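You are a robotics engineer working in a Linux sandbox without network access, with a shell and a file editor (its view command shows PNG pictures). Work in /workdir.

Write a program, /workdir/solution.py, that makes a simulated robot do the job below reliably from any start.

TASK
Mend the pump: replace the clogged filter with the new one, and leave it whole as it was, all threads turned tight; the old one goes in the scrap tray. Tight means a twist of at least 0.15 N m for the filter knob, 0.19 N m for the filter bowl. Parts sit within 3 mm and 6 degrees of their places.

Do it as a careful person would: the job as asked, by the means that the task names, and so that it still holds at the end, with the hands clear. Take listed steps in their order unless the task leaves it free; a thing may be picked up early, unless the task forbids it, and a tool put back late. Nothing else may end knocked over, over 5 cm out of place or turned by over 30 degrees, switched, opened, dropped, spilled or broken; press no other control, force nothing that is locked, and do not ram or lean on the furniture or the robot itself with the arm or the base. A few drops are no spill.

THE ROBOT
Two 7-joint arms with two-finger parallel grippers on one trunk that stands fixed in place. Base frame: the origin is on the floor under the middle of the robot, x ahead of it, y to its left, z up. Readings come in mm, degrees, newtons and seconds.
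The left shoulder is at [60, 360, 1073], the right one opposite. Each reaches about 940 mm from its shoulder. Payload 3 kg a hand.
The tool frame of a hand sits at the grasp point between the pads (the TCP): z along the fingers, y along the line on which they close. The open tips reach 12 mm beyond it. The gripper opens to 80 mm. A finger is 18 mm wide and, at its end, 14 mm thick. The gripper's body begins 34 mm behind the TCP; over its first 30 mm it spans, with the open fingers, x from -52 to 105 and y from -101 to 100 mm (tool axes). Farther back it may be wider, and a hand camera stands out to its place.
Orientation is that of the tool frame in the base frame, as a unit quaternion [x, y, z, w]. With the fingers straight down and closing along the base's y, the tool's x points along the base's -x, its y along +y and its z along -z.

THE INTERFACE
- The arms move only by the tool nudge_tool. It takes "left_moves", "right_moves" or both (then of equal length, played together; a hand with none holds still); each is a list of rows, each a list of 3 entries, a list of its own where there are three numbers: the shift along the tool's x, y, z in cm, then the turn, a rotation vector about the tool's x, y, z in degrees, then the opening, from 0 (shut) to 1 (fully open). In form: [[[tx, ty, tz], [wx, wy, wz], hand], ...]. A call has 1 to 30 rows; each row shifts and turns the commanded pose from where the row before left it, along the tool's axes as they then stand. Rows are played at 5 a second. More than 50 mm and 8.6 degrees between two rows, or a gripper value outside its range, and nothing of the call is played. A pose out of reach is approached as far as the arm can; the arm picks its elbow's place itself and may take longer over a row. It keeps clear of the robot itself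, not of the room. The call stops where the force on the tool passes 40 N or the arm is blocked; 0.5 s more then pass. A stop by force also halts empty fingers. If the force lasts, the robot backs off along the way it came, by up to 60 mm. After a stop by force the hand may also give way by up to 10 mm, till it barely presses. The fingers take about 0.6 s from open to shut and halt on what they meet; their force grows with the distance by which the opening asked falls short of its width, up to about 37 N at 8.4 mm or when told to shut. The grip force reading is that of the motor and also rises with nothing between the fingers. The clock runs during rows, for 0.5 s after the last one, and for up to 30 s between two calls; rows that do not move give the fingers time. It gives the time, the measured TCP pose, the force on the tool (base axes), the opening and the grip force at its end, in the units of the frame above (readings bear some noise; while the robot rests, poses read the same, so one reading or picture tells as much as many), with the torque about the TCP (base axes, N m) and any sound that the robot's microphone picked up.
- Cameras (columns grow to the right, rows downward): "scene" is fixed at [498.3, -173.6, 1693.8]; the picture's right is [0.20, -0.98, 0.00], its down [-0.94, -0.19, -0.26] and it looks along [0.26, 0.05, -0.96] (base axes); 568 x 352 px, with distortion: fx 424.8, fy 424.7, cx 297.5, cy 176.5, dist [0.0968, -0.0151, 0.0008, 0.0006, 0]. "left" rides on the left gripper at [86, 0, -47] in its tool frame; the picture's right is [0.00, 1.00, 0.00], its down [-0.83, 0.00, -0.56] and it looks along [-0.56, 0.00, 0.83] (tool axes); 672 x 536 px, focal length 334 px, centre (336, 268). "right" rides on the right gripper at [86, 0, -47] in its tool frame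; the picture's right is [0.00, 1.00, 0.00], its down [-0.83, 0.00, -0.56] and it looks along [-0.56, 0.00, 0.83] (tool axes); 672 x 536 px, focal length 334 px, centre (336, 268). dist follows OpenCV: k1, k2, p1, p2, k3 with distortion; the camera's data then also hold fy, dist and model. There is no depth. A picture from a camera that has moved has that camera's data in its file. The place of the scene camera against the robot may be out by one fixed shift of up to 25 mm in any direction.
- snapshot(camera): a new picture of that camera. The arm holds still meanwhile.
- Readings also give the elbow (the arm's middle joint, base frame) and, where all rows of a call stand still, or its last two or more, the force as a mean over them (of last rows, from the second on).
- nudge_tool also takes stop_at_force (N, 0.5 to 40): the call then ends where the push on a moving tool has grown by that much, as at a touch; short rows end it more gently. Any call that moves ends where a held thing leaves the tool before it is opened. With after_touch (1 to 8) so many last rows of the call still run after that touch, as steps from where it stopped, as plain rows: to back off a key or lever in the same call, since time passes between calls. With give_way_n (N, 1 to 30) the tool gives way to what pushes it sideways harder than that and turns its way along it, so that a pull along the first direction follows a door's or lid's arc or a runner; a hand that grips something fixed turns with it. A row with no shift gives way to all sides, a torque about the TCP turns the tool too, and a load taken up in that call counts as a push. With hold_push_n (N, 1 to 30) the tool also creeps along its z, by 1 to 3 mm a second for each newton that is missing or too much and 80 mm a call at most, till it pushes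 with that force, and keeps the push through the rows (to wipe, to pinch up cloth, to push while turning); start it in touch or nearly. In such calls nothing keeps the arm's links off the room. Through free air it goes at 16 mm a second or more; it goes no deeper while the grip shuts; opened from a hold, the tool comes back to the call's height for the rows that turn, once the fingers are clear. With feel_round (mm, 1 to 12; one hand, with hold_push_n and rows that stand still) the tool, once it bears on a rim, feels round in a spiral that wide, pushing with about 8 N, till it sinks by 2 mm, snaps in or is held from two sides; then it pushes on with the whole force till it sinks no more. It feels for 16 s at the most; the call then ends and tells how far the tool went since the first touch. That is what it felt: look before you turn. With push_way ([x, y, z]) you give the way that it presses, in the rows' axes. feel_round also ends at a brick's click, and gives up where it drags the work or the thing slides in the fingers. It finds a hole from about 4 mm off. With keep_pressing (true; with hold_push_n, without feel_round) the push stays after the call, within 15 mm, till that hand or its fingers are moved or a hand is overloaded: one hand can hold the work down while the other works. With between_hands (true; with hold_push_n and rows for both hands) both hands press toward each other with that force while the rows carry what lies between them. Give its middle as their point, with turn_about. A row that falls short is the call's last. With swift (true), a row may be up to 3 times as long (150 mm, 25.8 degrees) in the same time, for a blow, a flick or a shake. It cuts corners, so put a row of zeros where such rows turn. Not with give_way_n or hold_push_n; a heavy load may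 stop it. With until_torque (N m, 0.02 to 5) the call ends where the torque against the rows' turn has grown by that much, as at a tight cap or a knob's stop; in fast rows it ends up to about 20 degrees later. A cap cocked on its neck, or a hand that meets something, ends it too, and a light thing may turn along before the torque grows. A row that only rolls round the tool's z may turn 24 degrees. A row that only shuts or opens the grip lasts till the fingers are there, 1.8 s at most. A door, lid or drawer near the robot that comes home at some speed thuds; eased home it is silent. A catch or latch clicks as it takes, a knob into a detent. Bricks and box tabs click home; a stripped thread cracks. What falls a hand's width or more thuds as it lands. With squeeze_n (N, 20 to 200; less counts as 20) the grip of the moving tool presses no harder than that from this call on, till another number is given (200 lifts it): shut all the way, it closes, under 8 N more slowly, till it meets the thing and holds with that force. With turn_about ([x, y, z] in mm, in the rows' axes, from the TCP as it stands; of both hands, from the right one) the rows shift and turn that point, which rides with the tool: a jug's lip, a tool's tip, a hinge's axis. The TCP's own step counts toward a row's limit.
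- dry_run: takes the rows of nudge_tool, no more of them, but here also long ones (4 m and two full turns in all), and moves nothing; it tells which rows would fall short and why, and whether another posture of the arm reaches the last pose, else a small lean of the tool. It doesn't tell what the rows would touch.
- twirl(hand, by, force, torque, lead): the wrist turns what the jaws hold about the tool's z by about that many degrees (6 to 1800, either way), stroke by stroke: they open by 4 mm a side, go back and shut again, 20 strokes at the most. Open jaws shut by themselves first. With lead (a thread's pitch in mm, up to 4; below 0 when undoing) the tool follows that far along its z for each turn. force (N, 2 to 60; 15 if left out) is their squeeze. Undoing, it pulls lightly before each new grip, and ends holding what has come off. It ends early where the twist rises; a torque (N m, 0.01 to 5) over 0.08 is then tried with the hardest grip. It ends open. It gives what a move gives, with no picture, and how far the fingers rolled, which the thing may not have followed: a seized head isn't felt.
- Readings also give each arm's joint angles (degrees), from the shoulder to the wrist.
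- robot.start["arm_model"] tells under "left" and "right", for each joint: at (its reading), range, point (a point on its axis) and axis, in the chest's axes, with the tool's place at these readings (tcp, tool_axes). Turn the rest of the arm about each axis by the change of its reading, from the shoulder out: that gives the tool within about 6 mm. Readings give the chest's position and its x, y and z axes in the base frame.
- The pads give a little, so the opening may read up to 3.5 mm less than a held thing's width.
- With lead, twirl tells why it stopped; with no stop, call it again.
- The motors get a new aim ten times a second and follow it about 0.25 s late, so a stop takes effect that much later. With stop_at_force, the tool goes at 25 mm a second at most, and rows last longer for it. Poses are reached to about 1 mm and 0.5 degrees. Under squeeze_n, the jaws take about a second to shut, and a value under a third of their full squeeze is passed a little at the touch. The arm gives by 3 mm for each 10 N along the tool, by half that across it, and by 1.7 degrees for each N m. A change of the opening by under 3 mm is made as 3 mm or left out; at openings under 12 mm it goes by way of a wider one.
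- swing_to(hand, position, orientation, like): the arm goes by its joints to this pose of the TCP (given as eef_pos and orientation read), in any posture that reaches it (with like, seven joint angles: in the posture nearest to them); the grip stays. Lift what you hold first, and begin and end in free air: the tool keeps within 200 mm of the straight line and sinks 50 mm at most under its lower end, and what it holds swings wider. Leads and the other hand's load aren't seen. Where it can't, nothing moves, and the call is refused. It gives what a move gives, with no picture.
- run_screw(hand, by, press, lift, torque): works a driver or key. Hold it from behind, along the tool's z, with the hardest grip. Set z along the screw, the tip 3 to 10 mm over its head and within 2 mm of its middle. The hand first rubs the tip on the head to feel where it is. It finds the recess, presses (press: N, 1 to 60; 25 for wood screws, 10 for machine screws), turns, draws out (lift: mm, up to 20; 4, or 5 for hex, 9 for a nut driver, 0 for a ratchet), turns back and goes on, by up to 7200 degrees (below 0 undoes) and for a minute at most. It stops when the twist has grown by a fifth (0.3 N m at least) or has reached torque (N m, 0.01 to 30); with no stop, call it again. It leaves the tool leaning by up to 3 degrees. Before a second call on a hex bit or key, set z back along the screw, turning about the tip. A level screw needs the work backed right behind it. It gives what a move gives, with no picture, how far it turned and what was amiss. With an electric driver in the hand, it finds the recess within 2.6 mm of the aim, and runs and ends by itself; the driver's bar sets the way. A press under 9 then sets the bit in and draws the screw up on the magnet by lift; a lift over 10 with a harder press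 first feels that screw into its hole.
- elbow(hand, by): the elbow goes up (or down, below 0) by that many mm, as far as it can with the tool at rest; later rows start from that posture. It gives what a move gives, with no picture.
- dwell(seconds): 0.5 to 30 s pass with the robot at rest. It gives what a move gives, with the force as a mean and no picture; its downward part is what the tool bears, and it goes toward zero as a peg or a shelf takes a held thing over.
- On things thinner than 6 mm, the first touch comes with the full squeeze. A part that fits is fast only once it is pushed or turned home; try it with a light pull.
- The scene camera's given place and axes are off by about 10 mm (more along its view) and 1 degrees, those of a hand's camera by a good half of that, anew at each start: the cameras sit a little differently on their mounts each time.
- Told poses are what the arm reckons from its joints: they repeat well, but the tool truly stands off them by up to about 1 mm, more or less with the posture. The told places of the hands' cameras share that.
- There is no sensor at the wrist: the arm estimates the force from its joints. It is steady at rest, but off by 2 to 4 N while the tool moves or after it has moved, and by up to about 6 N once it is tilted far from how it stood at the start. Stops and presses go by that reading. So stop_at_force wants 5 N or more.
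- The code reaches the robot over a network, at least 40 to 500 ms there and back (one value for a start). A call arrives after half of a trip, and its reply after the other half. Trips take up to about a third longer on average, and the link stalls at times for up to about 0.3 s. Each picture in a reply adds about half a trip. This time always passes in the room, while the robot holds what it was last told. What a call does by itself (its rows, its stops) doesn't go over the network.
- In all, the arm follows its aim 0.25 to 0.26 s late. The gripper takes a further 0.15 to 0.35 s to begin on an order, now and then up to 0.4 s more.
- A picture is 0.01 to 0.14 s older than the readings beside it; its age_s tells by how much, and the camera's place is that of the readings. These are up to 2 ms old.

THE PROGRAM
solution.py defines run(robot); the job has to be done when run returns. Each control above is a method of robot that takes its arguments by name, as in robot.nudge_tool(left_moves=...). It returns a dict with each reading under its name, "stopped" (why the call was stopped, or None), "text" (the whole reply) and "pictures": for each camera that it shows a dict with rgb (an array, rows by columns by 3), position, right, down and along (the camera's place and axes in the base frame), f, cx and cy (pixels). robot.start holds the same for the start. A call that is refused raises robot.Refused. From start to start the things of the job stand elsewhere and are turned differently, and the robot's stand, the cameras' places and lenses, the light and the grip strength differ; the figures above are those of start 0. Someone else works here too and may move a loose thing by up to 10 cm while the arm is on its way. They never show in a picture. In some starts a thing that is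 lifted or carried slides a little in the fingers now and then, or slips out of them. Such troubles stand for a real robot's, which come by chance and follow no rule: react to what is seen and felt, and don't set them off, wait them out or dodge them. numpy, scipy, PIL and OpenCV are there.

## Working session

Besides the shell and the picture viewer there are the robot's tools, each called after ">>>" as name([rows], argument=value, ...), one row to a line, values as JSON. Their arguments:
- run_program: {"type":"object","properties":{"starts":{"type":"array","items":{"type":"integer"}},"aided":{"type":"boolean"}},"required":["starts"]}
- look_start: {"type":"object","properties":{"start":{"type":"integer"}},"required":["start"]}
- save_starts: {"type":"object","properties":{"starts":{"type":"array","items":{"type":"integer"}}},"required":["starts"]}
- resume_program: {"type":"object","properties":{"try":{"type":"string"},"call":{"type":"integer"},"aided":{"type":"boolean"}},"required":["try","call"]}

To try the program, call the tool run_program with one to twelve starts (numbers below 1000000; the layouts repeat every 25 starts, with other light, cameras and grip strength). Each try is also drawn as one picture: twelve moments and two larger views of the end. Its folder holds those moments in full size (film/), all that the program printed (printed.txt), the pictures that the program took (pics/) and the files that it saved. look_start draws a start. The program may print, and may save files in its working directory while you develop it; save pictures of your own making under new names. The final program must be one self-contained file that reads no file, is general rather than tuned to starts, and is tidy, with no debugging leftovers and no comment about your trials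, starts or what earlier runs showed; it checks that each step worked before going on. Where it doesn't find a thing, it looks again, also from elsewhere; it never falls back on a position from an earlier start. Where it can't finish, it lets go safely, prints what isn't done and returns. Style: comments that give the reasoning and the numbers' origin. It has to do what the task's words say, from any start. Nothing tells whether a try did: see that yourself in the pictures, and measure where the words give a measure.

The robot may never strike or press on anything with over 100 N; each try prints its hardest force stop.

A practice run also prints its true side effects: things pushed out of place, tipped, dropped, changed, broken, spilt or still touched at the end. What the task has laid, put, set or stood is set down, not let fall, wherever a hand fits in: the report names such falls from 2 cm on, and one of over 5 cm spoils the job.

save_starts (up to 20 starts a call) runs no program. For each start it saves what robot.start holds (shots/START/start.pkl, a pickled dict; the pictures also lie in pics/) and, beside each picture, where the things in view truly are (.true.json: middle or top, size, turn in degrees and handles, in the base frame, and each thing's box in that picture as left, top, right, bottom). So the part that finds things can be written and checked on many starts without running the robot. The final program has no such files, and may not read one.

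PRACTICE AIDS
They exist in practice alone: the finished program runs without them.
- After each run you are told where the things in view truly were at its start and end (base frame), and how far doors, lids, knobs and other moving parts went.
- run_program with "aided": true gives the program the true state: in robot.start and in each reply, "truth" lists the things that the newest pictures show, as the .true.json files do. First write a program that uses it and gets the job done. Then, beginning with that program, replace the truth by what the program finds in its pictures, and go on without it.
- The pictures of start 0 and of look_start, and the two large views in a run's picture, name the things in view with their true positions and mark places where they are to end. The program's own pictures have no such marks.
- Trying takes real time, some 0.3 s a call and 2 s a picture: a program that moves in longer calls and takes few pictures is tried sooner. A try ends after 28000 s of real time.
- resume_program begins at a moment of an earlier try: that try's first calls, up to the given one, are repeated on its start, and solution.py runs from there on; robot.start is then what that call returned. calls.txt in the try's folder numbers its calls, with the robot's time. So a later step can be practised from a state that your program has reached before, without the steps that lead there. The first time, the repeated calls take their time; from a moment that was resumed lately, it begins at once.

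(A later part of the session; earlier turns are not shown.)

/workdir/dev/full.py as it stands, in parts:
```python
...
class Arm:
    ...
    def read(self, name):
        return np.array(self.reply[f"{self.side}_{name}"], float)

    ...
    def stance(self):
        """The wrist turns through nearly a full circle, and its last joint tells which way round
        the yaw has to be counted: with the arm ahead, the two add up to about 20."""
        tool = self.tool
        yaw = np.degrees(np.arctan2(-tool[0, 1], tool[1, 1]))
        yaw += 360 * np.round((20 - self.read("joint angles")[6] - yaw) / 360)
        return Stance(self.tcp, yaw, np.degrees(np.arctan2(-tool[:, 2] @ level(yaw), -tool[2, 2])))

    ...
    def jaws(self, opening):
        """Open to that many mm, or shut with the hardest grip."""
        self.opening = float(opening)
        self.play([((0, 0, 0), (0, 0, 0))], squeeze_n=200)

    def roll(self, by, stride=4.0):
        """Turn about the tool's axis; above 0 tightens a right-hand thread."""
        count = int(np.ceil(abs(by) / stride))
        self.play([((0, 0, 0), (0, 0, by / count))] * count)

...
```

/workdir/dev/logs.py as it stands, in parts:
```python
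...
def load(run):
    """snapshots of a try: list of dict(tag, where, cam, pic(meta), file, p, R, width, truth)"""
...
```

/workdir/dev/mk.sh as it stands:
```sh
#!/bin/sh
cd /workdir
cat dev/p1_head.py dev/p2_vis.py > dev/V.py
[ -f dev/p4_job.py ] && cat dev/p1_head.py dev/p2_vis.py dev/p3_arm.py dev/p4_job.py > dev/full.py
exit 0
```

```bash
cd /workdir; python3 - <<'EOF'
import pickle,numpy as np
np.set_printoptions(precision=2,suppress=True)
log=pickle.load(open('runs/018_start0/log.pkl','rb'))
for i in (237,243,246,247,248,250,251,252,253,255,283):
    n,kw,rep=log[i]
    print(i,kw['_job']['held'],[r[0] for r in kw['right_moves'][:1]],len(kw['right_moves']))
    print('   ',rep['text'][:420].replace('\n',' | '))
EOF
python3 dev/trace.py runs/018_start3 0 400 -f | cut -c1-230 | sed 's/nudge //' | grep -E 'snaps|twirl|lower_onto|roll|set_down<scrap|dry' | cut -c1-200
```

```text
237 (array([-0.68, -0.  ,  7.68]), array([-0.,  0., -1.])) [[0.0, 0.0, 0.0]] 1
    clock: 721.3 | left_eef_pos: [430.3, 379.8, 1100.0] | left_orientation: [0.0, 1.0, 0.0, 0.0] | left_wrist_force: [0.4, 2.9, 1.7] | left_mean force: [0.42, 2.92, 1.7] | left_torque: [-0.39, 0.13, -0.02] | left_width: 80.1 | left_grasp_force: 0.0 | left_joint angles: [13.6, -34.1, -14.7, 146.1, -8.9, 67.4, 4.7] | left_elbow: [-43.1, 406.1, 1378.8] | right_eef_pos: [571.4, -120.4, 797.4] | right_orientation: [0.0, 1.0, -0.004, -0.002] | right_
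243 (array([ 0.12, -0.29, 19.99]), array([ 0.01, -0.  , -1.  ])) [[0.013412667130151847, 0.04731063848398153, 0.5510235202214278]] 1
    clock: 729.2 | left_eef_pos: [430.2, 379.8, 1100.0] | left_orientation: [0.0, 1.0, 0.0, 0.0] | left_wrist_force: [0.2, 0.2, -1.0] | left_torque: [-0.14, 0.09, -0.04] | left_width: 80.1 | left_grasp_force: 0.0 | left_joint angles: [13.6, -34.1, -14.7, 146.1, -8.9, 67.4, 4.7] | left_elbow: [-43.1, 406.1, 1378.8] | right_eef_pos: [705.7, -164.2, 933.4] | right_orientation: [0.003, 1.0, 0.001, -0.002] | right_wrist_force: [0.4, -1.9, 0.7] | rig
246 (array([ 0.12, -0.29, 19.99]), array([ 0.01, -0.  , -1.  ])) [[-0.0005671372158204784, -0.0008765262316528935, 0.34290890618756525]] 21
    clock: 736.0 | left_eef_pos: [430.3, 379.8, 1100.0] | left_orientation: [0.0, 1.0, 0.0, 0.0] | left_wrist_force: [0.0, 0.4, -0.6] | left_torque: [-0.18, 0.05, -0.05] | left_width: 80.1 | left_grasp_force: 0.0 | left_joint angles: [13.6, -34.1, -14.7, 146.1, -8.9, 67.4, 4.7] | left_elbow: [-43.1, 406.1, 1378.8] | right_eef_pos: [706.3, -164.5, 871.3] | right_orientation: [-0.001, 1.0, 0.001, -0.003] | right_wrist_force: [-2.1, 0.7, 1.6] | ri
247 (array([ 0.12, -0.29, 19.99]), array([ 0.01, -0.  , -1.  ])) [[0.0007291347755398831, 0.00211157904644763, -0.19998752360187305]] 1
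    clock: 737.0 | left_eef_pos: [430.4, 379.7, 1100.0] | left_orientation: [0.0, 1.0, 0.0, 0.0] | left_wrist_force: [-0.1, 0.4, -0.6] | left_torque: [-0.19, 0.06, -0.05] | left_width: 80.1 | left_grasp_force: 0.1 | left_joint angles: [13.6, -34.1, -14.7, 146.1, -8.9, 67.4, 4.7] | left_elbow: [-43.1, 406.1, 1378.8] | right_eef_pos: [706.3, -164.5, 871.3] | right_orientation: [-0.001, 1.0, 0.001, -0.003] | right_wrist_force: [-0.8, -1.4, -2.1]
248 (array([ 0.12, -0.29, 19.99]), array([ 0.01, -0.  , -1.  ])) [[0.00030466487184908664, 0.0021427627299447282, 0.3269583806178618]] 3
    clock: 738.4 | left_eef_pos: [430.2, 379.8, 1100.0] | left_orientation: [0.0, 1.0, 0.0, 0.0] | left_wrist_force: [0.2, -0.1, -1.0] | left_torque: [-0.1, 0.04, -0.02] | left_width: 80.1 | left_grasp_force: 0.0 | left_joint angles: [13.6, -34.1, -14.7, 146.1, -8.9, 67.4, 4.7] | left_elbow: [-43.1, 406.1, 1378.8] | right_eef_pos: [706.6, -163.5, 872.7] | right_orientation: [-0.001, 1.0, 0.001, -0.003] | right_wrist_force: [-1.3, 0.0, 1.6] | ri
250 (array([ 0.12, -0.29, 19.99]), array([ 0.01, -0.  , -1.  ])) [[0.007258643822291658, -0.018548401242335557, 0.3302222204256141]] 4
    clock: 740.8 | left_eef_pos: [430.3, 379.8, 1100.0] | left_orientation: [0.0, 1.0, 0.0, 0.0] | left_wrist_force: [0.5, -0.1, -1.6] | left_torque: [-0.11, 0.08, -0.04] | left_width: 80.1 | left_grasp_force: 0.1 | left_joint angles: [13.6, -34.1, -14.7, 146.1, -8.9, 67.4, 4.7] | left_elbow: [-43.1, 406.1, 1378.8] | right_eef_pos: [706.5, -164.0, 872.9] | right_orientation: [-0.001, 1.0, 0.001, -0.003] | right_wrist_force: [-0.7, -0.5, 1.2] | 
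251 (array([ 0.12, -0.29, 19.99]), array([ 0.01, -0.  , -1.  ])) [[0.0, 0.0, 0.0]] 3
    clock: 758.2 | left_eef_pos: [430.3, 379.9, 1099.9] | left_orientation: [0.0, 1.0, 0.0, 0.0] | left_wrist_force: [0.4, 0.8, 0.3] | left_mean force: [0.54, 0.27, -0.8] | left_torque: [-0.19, 0.1, -0.06] | left_width: 80.1 | left_grasp_force: 0.0 | left_joint angles: [13.5, -34.1, -14.7, 146.1, -8.9, 67.4, 4.7] | left_elbow: [-43.1, 406.1, 1378.8] | right_eef_pos: [705.9, -164.7, 872.7] | right_orientation: [0.001, 1.0, 0.004, 0.002] | right_
252 (array([ 0.12, -0.29, 19.99]), array([ 0.01, -0.  , -1.  ])) [[0.0, 0.0, 0.0]] 3
    clock: 775.2 | left_eef_pos: [430.2, 380.1, 1100.0] | left_orientation: [0.0, 1.0, 0.0, 0.0] | left_wrist_force: [0.3, 0.0, -1.0] | left_mean force: [0.25, 0.82, -1.01] | left_torque: [-0.11, 0.08, -0.09] | left_width: 80.1 | left_grasp_force: 0.1 | left_joint angles: [13.5, -34.1, -14.6, 146.1, -8.8, 67.4, 4.7] | left_elbow: [-43.1, 406.1, 1378.8] | right_eef_pos: [708.7, -165.8, 872.6] | right_orientation: [0.003, 1.0, 0.007, -0.021] | ri
253 (array([ 0.12, -0.29, 19.99]), array([ 0.01, -0.  , -1.  ])) [[0.012606309451583664, 0.004160124098075061, -0.29970614663283024]] 4
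    clock: 776.4 | left_eef_pos: [430.2, 379.7, 1100.1] | left_orientation: [0.0, 1.0, 0.0, 0.0] | left_wrist_force: [-0.6, -1.2, -0.4] | left_torque: [-0.07, -0.06, -0.05] | left_width: 80.1 | left_grasp_force: 0.0 | left_joint angles: [13.5, -34.1, -14.6, 146.1, -8.8, 67.4, 4.7] | left_elbow: [-43.1, 406.1, 1378.8] | right_eef_pos: [708.5, -166.1, 872.6] | right_orientation: [0.004, 1.0, 0.004, -0.022] | right_wrist_force: [-1.9, -2.1, 0.2]
255 (array([ 0.12, -0.29, 19.99]), array([ 0.01, -0.  , -1.  ])) [[0.008354802405574447, 0.006801253162140197, -0.3023907905875915]] 4
    clock: 779.8 | left_eef_pos: [430.2, 379.8, 1100.0] | left_orientation: [0.0, 1.0, 0.0, 0.0] | left_wrist_force: [-0.6, -1.2, -0.3] | left_torque: [-0.05, -0.09, -0.05] | left_width: 80.1 | left_grasp_force: 0.1 | left_joint angles: [13.5, -34.1, -14.6, 146.1, -8.8, 67.4, 4.7] | left_elbow: [-43.1, 406.1, 1378.8] | right_eef_pos: [708.3, -164.9, 883.8] | right_orientation: [0.004, 1.0, 0.003, -0.022] | right_wrist_force: [-0.4, -1.1, -0.9
283 (array([-0.33, -0.12, 21.18]), array([ 0.01, -0.01, -1.  ])) [[-0.004109375615527085, 0.002367756199276689, 0.3429089669871669]] 21
    clock: 824.8 | left_eef_pos: [430.2, 379.8, 1100.1] | left_orientation: [0.0, 1.0, 0.0, 0.0] | left_wrist_force: [-0.5, -0.3, 0.5] | left_torque: [-0.09, -0.16, 0.05] | left_width: 80.1 | left_grasp_force: 0.1 | left_joint angles: [13.5, -34.1, -14.6, 146.1, -8.8, 67.4, 4.7] | left_elbow: [-43.1, 406.1, 1378.8] | right_eef_pos: [705.3, -165.9, 870.5] | right_orientation: [-0.001, 1.0, 0.0, -0.006] | right_wrist_force: [0.3, -0.7, 2.5] | rig
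3 snaps find_pump foot=None P[832,-134,802]y-78 N[774,-394,764] K[840,-170,861] B[840,-170,844] O[840,-170,834]
5 snaps find_pump foot=[ 840.4 -171.8  740.7] P[832,-134,802]y-78 N[774,-394,764] K[840,-170,861] B[840,-170,844] O[840,-170,834]
7 snaps find_pump foot=[ 840.4 -171.8  740.7] P[832,-134,802]y-78 N[774,-394,764] K[840,-170,861] B[840,-170,844] O[840,-170,834]
9 snaps find_pump foot=[ 840.4 -171.8  740.7] P[832,-134,802]y-78 N[774,-394,764] K[840,-170,861] B[840,-170,844] O[840,-170,834]
11 snaps find_pump foot=[ 840.4 -171.8  740.7] P[832,-134,802]y-78 N[774,-394,764] K[840,-170,861] B[840,-170,844] O[840,-170,834]
21 snaps survey<find_pump foot=[ 840.  -168.9  740.7] P[832,-134,802]y-78 N[774,-394,764] K[840,-170,861] B[840,-170,844] O[840,-170,834]
23 snaps visit_stem<find<take_off foot=[ 840.  -168.9  740.7] P[832,-134,802]y-78 N[774,-394,764] K[840,-170,861] B[840,-170,844] O[840,-170,834]
25 snaps visit_stem<unscrew<take_off foot=[ 840.2 -168.8  740.7] P[832,-134,802]y-78 N[774,-394,764] K[840,-170,861] B[840,-170,844] O[840,-170,834]
32 roll<unscrew<take_off t=62 p=[ 840.4 -168.9  865.2] y=40 l=0 w=53.8 F=[-0.1 -2.3  4.8] Tz=0.09
33 twirl twirl<unscrew<take_off t=113 p=[ 838.3 -171.   876.6] y=-150 l=0 w=53.8 F=[-0.5 -1.8 -1. ] Tz=-0.04 STOP it has come off its thread and is still held
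37 dry x1 OK
47 snaps visit_stem<find<take_off foot=[ 840.2 -169.   740.7] P[832,-135,802]y-78 N[774,-394,764] K[839,-170,861] B[689,-201,777] O[839,-170,834]
49 snaps visit_stem<unscrew<take_off foot=[ 839.1 -169.7  740.7] P[832,-135,802]y-78 N[774,-394,764] K[839,-170,861] B[689,-201,777] O[839,-170,834]
58 roll<unscrew<take_off t=154 p=[ 839.6 -169.4  869.9] y=40 l=0 w=26.1 F=[-1.5 -5.6  1.2] Tz=0.02
59 twirl twirl<unscrew<take_off t=220 p=[ 838.7 -170.3  872. ] y=-148 l=0 w=41.2 F=[-0.3  0.4 -0.2] Tz=-0.09
63 snaps visit_stem<unscrew<take_off foot=[ 839.3 -169.4  740.7] P[831,-135,802]y-79 N[774,-394,764] K[838,-171,864] B[689,-201,777] O[838,-171,834]
70 twirl twirl<unscrew<take_off t=306 p=[ 837.7 -170.8  874.9] y=-149 l=1 w=41.2 F=[ 0.5 -0.9  0.1] Tz=0.19
74 snaps visit_stem<unscrew<take_off foot=[ 838.6 -170.2  740.7] P[831,-136,802]y-79 N[774,-394,764] K[838,-171,867] B[689,-201,777] O[838,-171,834]
81 twirl twirl<unscrew<take_off t=348 p=[ 837.4 -171.   881.7] y=-150 l=0 w=26.4 F=[ 0.5 -0.7 -1.6] Tz=0.0 STOP it has come off its thread and is still held
85 dry x1 OK
93 snaps visit_stem<find<scrap foot=[ 837.9 -170.3  740.7] P[831,-136,802]y-79 N[774,-394,764] K[590,-80,747] B[689,-201,777] O[838,-171,834]
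95 snaps visit_stem<scrap foot=[ 838.1 -170.4  740.7] P[831,-136,802]y-79 N[774,-394,764] K[590,-80,747] B[689,-201,777] O[838,-171,834]
104 snaps find_tray<scrap foot=[ 838.1 -170.5  740.7] P[831,-136,802]y-79 N[774,-394,764] K[590,-80,747] B[689,-201,777] O[672,40,941]
118 dry x14 OK
119 go<over<set_down<scrap t=393 p=[739.2 107.1 916.8] y=3 l=10 w=33.3 F=[-1.3 -2.4 -1.4] Tz=-0.04
120 go<set_down<scrap t=395 p=[739.7 105.9 799.2] y=3 l=10 w=33.3 F=[ 1.8 -0.4 -1.7] Tz=-0.04
121 feel<set_down<scrap t=398 p=[739.3 105.3 776.6] y=3 l=10 w=33.3 F=[-0.6 -0.6 -1. ] Tz=0.0 STOP stopped in row 9 (right hand): the force on the tool changed
122 feel<set_down<scrap t=399 p=[739.4 105.7 778.6] y=3 l=10 w=33.3 F=[ 0.3  0.3 -0.5] Tz=-0.03
123 feel<set_down<scrap t=400 p=[739.3 105.8 776.5] y=3 l=10 w=33.3 F=[-0.8 -0.6 -0.2] Tz=0.01 STOP stopped in row 3 (right hand): the force on the tool changed
124 jaws<let_go<set_down<scrap t=402 p=[739.3 105.8 776.5] y=3 l=10 w=51.2 F=[-1.  -0.5  0. ] Tz=0.0
125 go<set_down<scrap t=403 p=[732.3 105.1 815.9] y=3 l=10 w=51.2 F=[ 0.  -1.  -1.6] Tz=-0.03
128 snaps find_tray<scrap foot=[ 838.1 -170.5  740.7] P[831,-136,802]y-79 N[774,-394,764] K[590,-80,747] B[689,-201,777] O[744,105,764]
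130 snaps find<put_on foot=[ 838.1 -170.5  740.7] P[831,-136,802]y-79 N[774,-394,764] K[590,-80,747] B[689,-201,777] O[744,105,764]
131 dry x1 OK
135 snaps pick_up<fetch<put_on foot=[ 838.1 -170.5  740.7] P[831,-136,802]y-79 N[868,-387,764] K[590,-80,747] B[689,-201,777] O[744,105,764]
138 snaps find<pick_up<fetch<put_on foot=[ 838.1 -170.5  740.7] P[831,-136,802]y-79 N[868,-387,764] K[590,-80,747] B[689,-201,777] O[744,105,764]
159 dry x21 OK
162 snaps pick_up<fetch<put_on foot=[ 838.1 -170.5  740.7] P[831,-136,802]y-79 N[868,-387,764] K[590,-80,747] B[689,-201,777] O[744,105,764]
169 dry x1 OK
179 snaps find<fetch<put_on foot=[ 838.1 -170.5  740.7] P[831,-136,802]y-79 N[590,-239,760] K[590,-80,747] B[689,-201,777] O[744,105,764]
180 dry x1 OK
183 snaps pick_up<fetch<put_on foot=[ 838.1 -170.5  740.7] P[831,-136,802]y-79 N[590,-239,760] K[590,-80,747] B[689,-201,777] O[744,105,764]
188 go<rise<over<lower_onto_stem<put_on t=482 p=[ 590.3 -238.6  912.4] y=0 l=0 w=34.0 F=[ 0.9 -0.4 -2. ] Tz=-0.06
189 go<over<lower_onto_stem<put_on t=485 p=[ 838.2 -170.3  914.6] y=0 l=0 w=34.0 F=[-1.7 -1.2 -1.3] Tz=-0.02
190 go<lower_onto_stem<put_on t=486 p=[ 838.2 -170.   913.3] y=-0 l=0 w=34.0 F=[-0.1 -0.6 -2.2] Tz=0.01
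191 snaps lower_onto_stem<put_on foot=[ 838.1 -170.5  740.7] P[831,-136,802]y-79 N[838,-170,902] K[590,-80,747] B[689,-201,777] O[744,105,764]
192 go<lower_onto_stem<put_on t=488 p=[ 837.7 -170.1  908.8] y=-0 l=0 w=34.0 F=[ 0.1 -0.9 -1.5] Tz=-0.04
193 go<lower_onto_stem<put_on t=489 p=[ 837.8 -170.7  907. ] y=0 l=0 w=34.0 F=[ 1.3 -0.9 -0.3] Tz=0.0
194 go<lower_onto_stem<put_on t=490 p=[ 837.6 -170.4  908. ] y=-0 l=0 w=34.0 F=[-0.9 -0.5 -0.7] Tz=0.01
195 feel<lower_onto_stem<put_on t=495 p=[ 838.3 -170.6  845.7] y=-0 l=0 w=34.0 F=[-0.2  0.9  0.4] Tz=-0.05 STOP stopped in row 21 (right hand): the force on the tool change
196 feel<lower_onto_stem<put_on t=496 p=[ 837.7 -170.8  848. ] y=-0 l=0 w=34.0 F=[-0.2 -1.8 -0.7] Tz=0.03
197 feel<lower_onto_stem<put_on t=498 p=[ 837.8 -170.7  845.5] y=-0 l=0 w=34.0 F=[-1.  -0.5  1.2] Tz=0.01 STOP stopped in row 2 (right hand): the force on the tool changed
198 jaws<let_go<lower_onto_stem<put_on t=499 p=[ 837.7 -170.8  845.5] y=-0 l=0 w=52.1 F=[-1.  -0.7  0.9] Tz=0.01
201 snaps visit_stem<put_on foot=[ 837.9 -170.4  740.7] P[831,-136,802]y-79 N[837,-171,834] K[590,-80,747] B[689,-201,777] O[744,105,764]
203 snaps find<put_on foot=[ 838.  -170.5  740.7] P[831,-136,802]y-79 N[837,-171,834] K[590,-80,747] B[689,-201,777] O[744,105,764]
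204 dry x1 OK
206 snaps pick_up<fetch<put_on foot=[ 838.  -170.5  740.7] P[831,-136,802]y-79 N[837,-171,834] K[590,-80,747] B[689,-201,777] O[744,105,764]
210 go<rise<over<lower_onto_stem<put_on t=518 p=[590.8 -79.5 897.2] y=-0 l=0 w=26.1 F=[ 0.5 -1.3 -1. ] Tz=0.02
211 go<over<lower_onto_stem<put_on t=521 p=[ 838.9 -171.1  898.3] y=0 l=0 w=26.1 F=[-1.2 -1.3 -1.4] Tz=0.06
212 go<lower_onto_stem<put_on t=522 p=[ 837.7 -170.2  898.1] y=0 l=0 w=26.1 F=[-0.9 -1.5 -1.8] Tz=0.02
213 snaps lower_onto_stem<put_on foot=[ 838.  -170.5  740.7] P[831,-136,802]y-79 N[837,-171,834] K[837,-170,890] B[689,-201,777] O[744,105,764]
214 go<lower_onto_stem<put_on t=524 p=[ 837.5 -170.7  892. ] y=-0 l=0 w=26.1 F=[ 0.4 -0.6  0.8] Tz=-0.03
215 feel<lower_onto_stem<put_on t=526 p=[ 838.5 -171.   875.5] y=-0 l=0 w=26.1 F=[ 0.6 -2.3 -0.2] Tz=0.11 STOP stopped in row 7 (right hand): the force on the tool changed
216 feel<lower_onto_stem<put_on t=527 p=[ 838.4 -171.   875.6] y=-0 l=0 w=26.1 F=[ 4.4 -1.  -2.3] Tz=0.11
217 feel<lower_onto_stem<put_on t=528 p=[ 838.1 -170.8  875.5] y=-0 l=0 w=26.1 F=[ 1.1 -1.4  1.1] Tz=-0.11 STOP stopped in row 3 (right hand): the force on the tool changed
218 jaws<let_go<lower_onto_stem<put_on t=530 p=[ 837.2 -170.3  875.9] y=-0 l=0 w=45.2 F=[ 1.  -0.3 -1.8] Tz=-0.05
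221 snaps visit_stem<screw_home<put_on foot=[ 837.8 -170.6  740.7] P[831,-136,802]y-79 N[837,-171,834] K[837,-171,867] B[689,-201,777] O[744,105,764]
228 twirl twirl<screw_home<put_on t=605 p=[ 837.8 -170.9  871.9] y=-90 l=1 w=41.2 F=[ 1.5 -0.4 -0.4] Tz=0.03
232 snaps visit_stem<screw_home<put_on foot=[ 837.9 -170.6  740.7] P[831,-136,802]y-79 N[837,-171,834] K[838,-171,865] B[689,-201,777] O[744,105,764]
239 twirl twirl<screw_home<put_on t=684 p=[ 839.  -170.5  870.6] y=-90 l=0 w=42.2 F=[-0.4  0.6  0.1] Tz=0.08
243 snaps visit_stem<screw_home<put_on foot=[ 837.8 -170.4  740.7] P[831,-136,802]y-79 N[837,-171,834] K[838,-171,862] B[689,-201,777] O[744,105,764]
251 twirl twirl<screw_home<put_on t=725 p=[ 838.  -171.2  867.8] y=23 l=0 w=41.2 F=[ 1.  -0.8 -0.8] Tz=0.03 STOP the twist at the wrist rose to the torque asked for
263 snaps visit_stem<tighten<put_on foot=[ 838.  -170.3  740.7] P[831,-136,802]y-79 N[838,-171,834] K[838,-171,861] B[689,-201,777] O[744,105,764]
272 roll<tighten<put_on t=756 p=[ 839.1 -171.5  868.4] y=114 l=0 w=26.7 F=[-5.3 -3.6 -2. ] Tz=0.13
273 roll<tighten<put_on t=758 p=[ 839.4 -172.8  868.4] y=108 l=0 w=26.4 F=[-5.5 -4.9 -1.8] Tz=0.15
274 roll<tighten<put_on t=759 p=[ 839.  -172.9  868.3] y=103 l=0 w=26.4 F=[-7.5 -4.4 -0.2] Tz=0.23
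275 roll<tighten<put_on t=760 p=[ 839.  -172.6  868.5] y=96 l=0 w=26.4 F=[-5.4 -4.2  0.2] Tz=0.35
276 roll<tighten<put_on t=761 p=[ 839.  -172.2  868.6] y=91 l=0 w=26.4 F=[-6.8 -5.4 -1.1] Tz=0.31
280 snaps visit_stem<put_on foot=[ 838.3 -170.5  740.7] P[831,-136,802]y-79 N[838,-171,834] K[838,-171,861] B[689,-201,777] O[744,105,764]
282 snaps find<put_on foot=[ 838.2 -170.5  740.7] P[831,-136,802]y-79 N[838,-171,834] K[838,-171,861] B[689,-201,777] O[744,105,764]
283 dry x1 OK
286 snaps pick_up<fetch<put_on foot=[ 838.2 -170.5  740.7] P[831,-136,802]y-79 N[838,-171,834] K[838,-171,861] B[689,-201,777] O[744,105,764]
292 go<rise<over<lower_onto_stem<put_on t=787 p=[ 689.7 -199.   940.1] y=0 l=0 w=53.8 F=[ 0.4 -0.7 -2. ] Tz=0.06
293 go<over<lower_onto_stem<put_on t=789 p=[ 838.1 -170.5  941.7] y=-0 l=0 w=53.8 F=[-0.4  0.4 -1.5] Tz=0.01
294 go<lower_onto_stem<put_on t=790 p=[ 837.9 -170.5  940.3] y=0 l=0 w=53.8 F=[ 1.2 -1.2 -0.4] Tz=-0.02
295 go<lower_onto_stem<put_on t=791 p=[ 839.6 -170.6  940.9] y=-0 l=1 w=53.8 F=[ 0.8 -0.2 -1. ] Tz=-0.06
296 go<lower_onto_stem<put_on t=792 p=[ 838.2 -170.6  939.8] y=-0 l=0 w=53.8 F=[ 1.1 -0.9 -0.8] Tz=0.02
297 snaps lower_onto_stem<put_on foot=[ 838.2 -170.5  740.7] P[831,-136,802]y-79 N[838,-171,834] K[838,-171,861] B[837,-171,919] O[744,105,764]
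298 go<lower_onto_stem<put_on t=794 p=[ 838.8 -171.   935.3] y=-0 l=0 w=53.8 F=[ 0.3  0.6 -2. ] Tz=-0.01
299 go<lower_onto_stem<put_on t=795 p=[ 838.8 -170.7  935.6] y=0 l=1 w=53.8 F=[-0.2 -1.6 -0.2] Tz=-0.05
300 go<lower_onto_stem<put_on t=796 p=[ 838.9 -171.1  933.6] y=0 l=0 w=53.8 F=[ 0.1 -2.6  0.5] Tz=-0.09
301 feel<lower_onto_stem<put_on t=801 p=[ 838.9 -171.   870.6] y=0 l=0 w=53.8 F=[ 1.4 -0.4 -0.1] Tz=0.01 STOP stopped in row 20 (right hand): the force on the tool change
302 feel<lower_onto_stem<put_on t=802 p=[ 838.9 -171.   870.6] y=0 l=0 w=53.8 F=[ 1.3 -0.5 -4.1] Tz=0.01
303 feel<lower_onto_stem<put_on t=804 p=[ 839.  -170.6  870.7] y=0 l=1 w=53.8 F=[-0.1 -1.  -1.1] Tz=0.06 STOP stopped in row 3 (right hand): the force on the tool changed
304 jaws<let_go<lower_onto_stem<put_on t=805 p=[ 839.  -170.6  870.8] y=0 l=1 w=72.9 F=[ 0.1 -0.9 -0.7] Tz=0.05
307 snaps visit_stem<screw_home<put_on foot=[ 838.4 -170.4  740.7] P[831,-136,802]y-79 N[838,-171,834] K[838,-171,861] B[838,-171,850] O[744,105,764]
312 twirl twirl<screw_home<put_on t=875 p=[ 836.5 -171.9  864.9] y=51 l=0 w=69.0 F=[-0.7 -0.5 -0.9] Tz=0.07 STOP the twist at the wrist rose to the torque asked for
324 snaps visit_stem<tighten<put_on foot=[ 838.6 -170.6  740.7] P[830,-137,802]y-81 N[836,-172,834] K[836,-172,861] B[836,-172,844] O[744,105,764]
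333 roll<tighten<put_on t=908 p=[ 836.  -171.4  865.1] y=118 l=0 w=54.8 F=[-6.2 -3.9  6.4] Tz=0.28
334 roll<tighten<put_on t=909 p=[ 835.8 -171.4  865. ] y=116 l=0 w=54.8 F=[-5.  -4.3  6.6] Tz=0.29
335 roll<tighten<put_on t=910 p=[ 835.9 -171.4  865. ] y=113 l=0 w=54.8 F=[-2.6 -2.5  8. ] Tz=0.36
336 roll<tighten<put_on t=911 p=[ 835.9 -171.4  865. ] y=111 l=0 w=54.8 F=[-3.2 -1.5  5.9] Tz=0.41
341 snaps visit_stem<put_on foot=[ 836.1 -171.5  740.7] P[830,-137,802]y-81 N[836,-172,834] K[836,-172,861] B[836,-172,844] O[744,105,764]
```

```bash
cd /workdir; sed -n '226,230p;321,326p' runs/018_start0/calls.txt | cut -c1-150; cat > dev/x_break.py <<'EOF'

def run(robot):
    arm = Arm(robot, "right")
    w = float(arm.read("width")); arm.opening = w
    print("start", arm.tcp, w, arm.stance.yaw)
    def series(tag, by, n):
        out = []
        for _ in range(n):
            arm.roll(by); out.append(arm.read("torque")[2])
        print(tag, by, np.round(out, 2).tolist(), "yaw", round(arm.stance.yaw, 1), "w", arm.read("width"))
    series("free", 2.5, 6); series("free", -2.5, 12); series("free", 2.5, 6)
    arm.jaws(0); print("shut", arm.read("torque")[2], arm.read("wrist_force"))
    series("undo", -2.5, 24)
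    series("redo", 2.5, 34)
    series("undo", -2.5, 24)
EOF
dev/mk.sh; cat dev/full.py dev/x_break.py > solution.py
```

```text
226 704.1 s nudge_tool
227 705.8 s nudge_tool
228 709.0 s nudge_tool
229 709.3 s snapshot
230 711.5 s nudge_tool
321 937.2 s nudge_tool
322 938.8 s nudge_tool
323 942.6 s nudge_tool
324 942.9 s snapshot
325 945.2 s nudge_tool
```

>>> resume_program(try="018_start0", call=226)

```text
start 0: the program ran to its end; ended at 811 s after 107 calls; force stops 0; side effects: vf knob is still touched; picture: runs/019_start0/film.png
truly, at the start (base frame, mm): vacuum therapy pump middle [723.0, -132.0, 802.0], turned -118.0 degrees; filter middle [770.0, -367.0, 764.0], turned -110.0 degrees; filter knob middle [706.0, -163.0, 861.0], turned -118.0 degrees; filter bowl middle [706.0, -163.0, 844.0], turned -118.0 degrees; clogged filter middle [706.0, -163.0, 834.0], turned -118.0 degrees; scrap top [759.0, 73.0, 744.0], turned -87.0 degrees; scrap tray middle [759.0, 73.0, 754.0], turned -87.0 degrees
truly, at the end (base frame, mm): vacuum therapy pump middle [722.0, -133.0, 802.0], turned -118.0 degrees; filter middle [705.0, -164.0, 834.0], turned -108.0 degrees; filter knob middle [706.0, -164.0, 861.0], turned 88.0 degrees; filter bowl middle [571.0, -120.0, 777.0], turned 62.0 degrees; clogged filter middle [775.0, 74.0, 764.0], turned -85.0 degrees; scrap top [759.0, 73.0, 744.0], turned -87.0 degrees; spares tray middle [832.0, -358.0, 746.0], turned -110.0 degrees; scrap tray middle [759.0, 73.0, 754.0], turned -87.0 degrees; leaflet middle [1069.0, -177.0, 873.0], turned -90.0 degrees
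start [ 705.6 -164.8  868.2] 45.1 90.64831354697067
free 2.5 [-0.03, 0.01, 0.03, 0.03, 0.02, 0.03] yaw 75.8 w 45.1
free -2.5 [-0.03, -0.02, 0.0, -0.03, 0.0, 0.02, 0.0, 0.0, -0.01, 0.01, -0.05, 0.01] yaw 105.6 w 45.1
free 2.5 [0.0, -0.05, -0.02, 0.07, -0.04, 0.02] yaw 90.6 w 45.1
shut -0.02 [-1.2 -1.4  0.2]
undo -2.5 [-0.22, -0.38, -0.21, -0.23, -0.29, -0.21, -0.24, -0.23, -0.2, -0.19, -0.14, -0.16, -0.09, -0.07, -0.19, -0.09, -0.09, -0.09, 0.01, 0.04, 0.06, 0.02, -0.01, -0.06] yaw 150.5 w 25.9
redo 2.5 [-0.03, -0.02, 0.01, 0.03, 0.05, 0.06, 0.13, 0.14, 0.08, 0.13, 0.12, 0.1, 0.06, 0.21, 0.11, 0.12, 0.23, 0.22, 0.3, 0.35, 0.37, 0.44, 0.42, 0.35, 0.55, 0.44, 0.5, 0.57, 0.53, 0.41, 0.43, 0.32, 0.29, 0.28] yaw 66.4 w 26.9
undo -2.5 [-0.28, -0.14, -0.28, -0.22, -0.12, -0.01, -0.2, -0.42, -0.48, -0.37, -0.42, -0.49, -0.42, -0.31, -0.31, -0.25, -0.31, -0.21, -0.17, -0.09, -0.1, -0.01, -0.05, 0.05] yaw 125.7 w 26.2
```

>>> resume_program(try="018_start0", call=321)

```text
start 0: the program ran to its end; ended at 1044 s after 107 calls; force stops 0; side effects: vf bowl is still touched; picture: runs/020_start0/film.png
truly, at the start (base frame, mm): vacuum therapy pump middle [723.0, -132.0, 802.0], turned -118.0 degrees; filter middle [770.0, -367.0, 764.0], turned -110.0 degrees; filter knob middle [706.0, -163.0, 861.0], turned -118.0 degrees; filter bowl middle [706.0, -163.0, 844.0], turned -118.0 degrees; clogged filter middle [706.0, -163.0, 834.0], turned -118.0 degrees; scrap top [759.0, 73.0, 744.0], turned -87.0 degrees; scrap tray middle [759.0, 73.0, 754.0], turned -87.0 degrees
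truly, at the end (base frame, mm): vacuum therapy pump middle [732.0, -138.0, 802.0], turned -135.0 degrees; filter middle [706.0, -164.0, 834.0], turned -125.0 degrees; filter knob middle [706.0, -164.0, 861.0], turned 40.0 degrees; filter bowl middle [706.0, -164.0, 844.0], turned 80.0 degrees; clogged filter middle [775.0, 74.0, 764.0], turned -85.0 degrees; scrap top [759.0, 73.0, 744.0], turned -87.0 degrees; spares tray middle [832.0, -358.0, 746.0], turned -110.0 degrees; scrap tray middle [759.0, 73.0, 754.0], turned -87.0 degrees; leaflet middle [1069.0, -177.0, 873.0], turned -90.0 degrees
start [ 704.8 -166.3  862.9] 72.8 114.33674937749439
free 2.5 [0.02, 0.02, 0.0, 0.05, 0.06, 0.05] yaw 98.8 w 72.8
free -2.5 [0.05, -0.03, -0.03, -0.03, -0.08, 0.0, -0.03, -0.01, -0.02, -0.02, -0.01, -0.02] yaw 128.6 w 72.8
free 2.5 [-0.09, -0.16, -0.15, -0.17, -0.09, -0.05] yaw 113.7 w 72.8
shut 0.02 [-4.5 -4.1  3. ]
undo -2.5 [-0.36, -0.26, -0.28, -0.19, -0.2, -0.16, -0.15, -0.04, -0.02, 0.04, 0.06, -0.01, -0.06, -0.15, -0.12, 0.01, 0.01, -0.01, -0.03, -0.01, -0.06, -0.07, -0.09, -0.11] yaw 173.5 w 54.9
redo 2.5 [0.01, 0.01, 0.01, 0.04, 0.08, 0.05, 0.05, 0.02, -0.07, -0.05, -0.06, -0.06, -0.02, -0.01, 0.05, 0.05, 0.04, 0.08, 0.14, 0.16, 0.18, 0.26, 0.27, 0.33, 0.32, 0.4, 0.83, 0.83, 0.95, 1.01, 0.6, 0.54, 0.56, 0.78] yaw 90.1 w 54.9
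undo -2.5 [-0.38, -0.42, -0.44, -0.4, -0.33, -0.34, -0.23, -0.19, -0.14, -0.12, -0.06, -0.04, -0.08, -0.05, 0.01, -0.01, -0.03, -0.05, 0.08, 0.09, 0.06, 0.08, 0.11, 0.04] yaw 148.7 w 54.9
```

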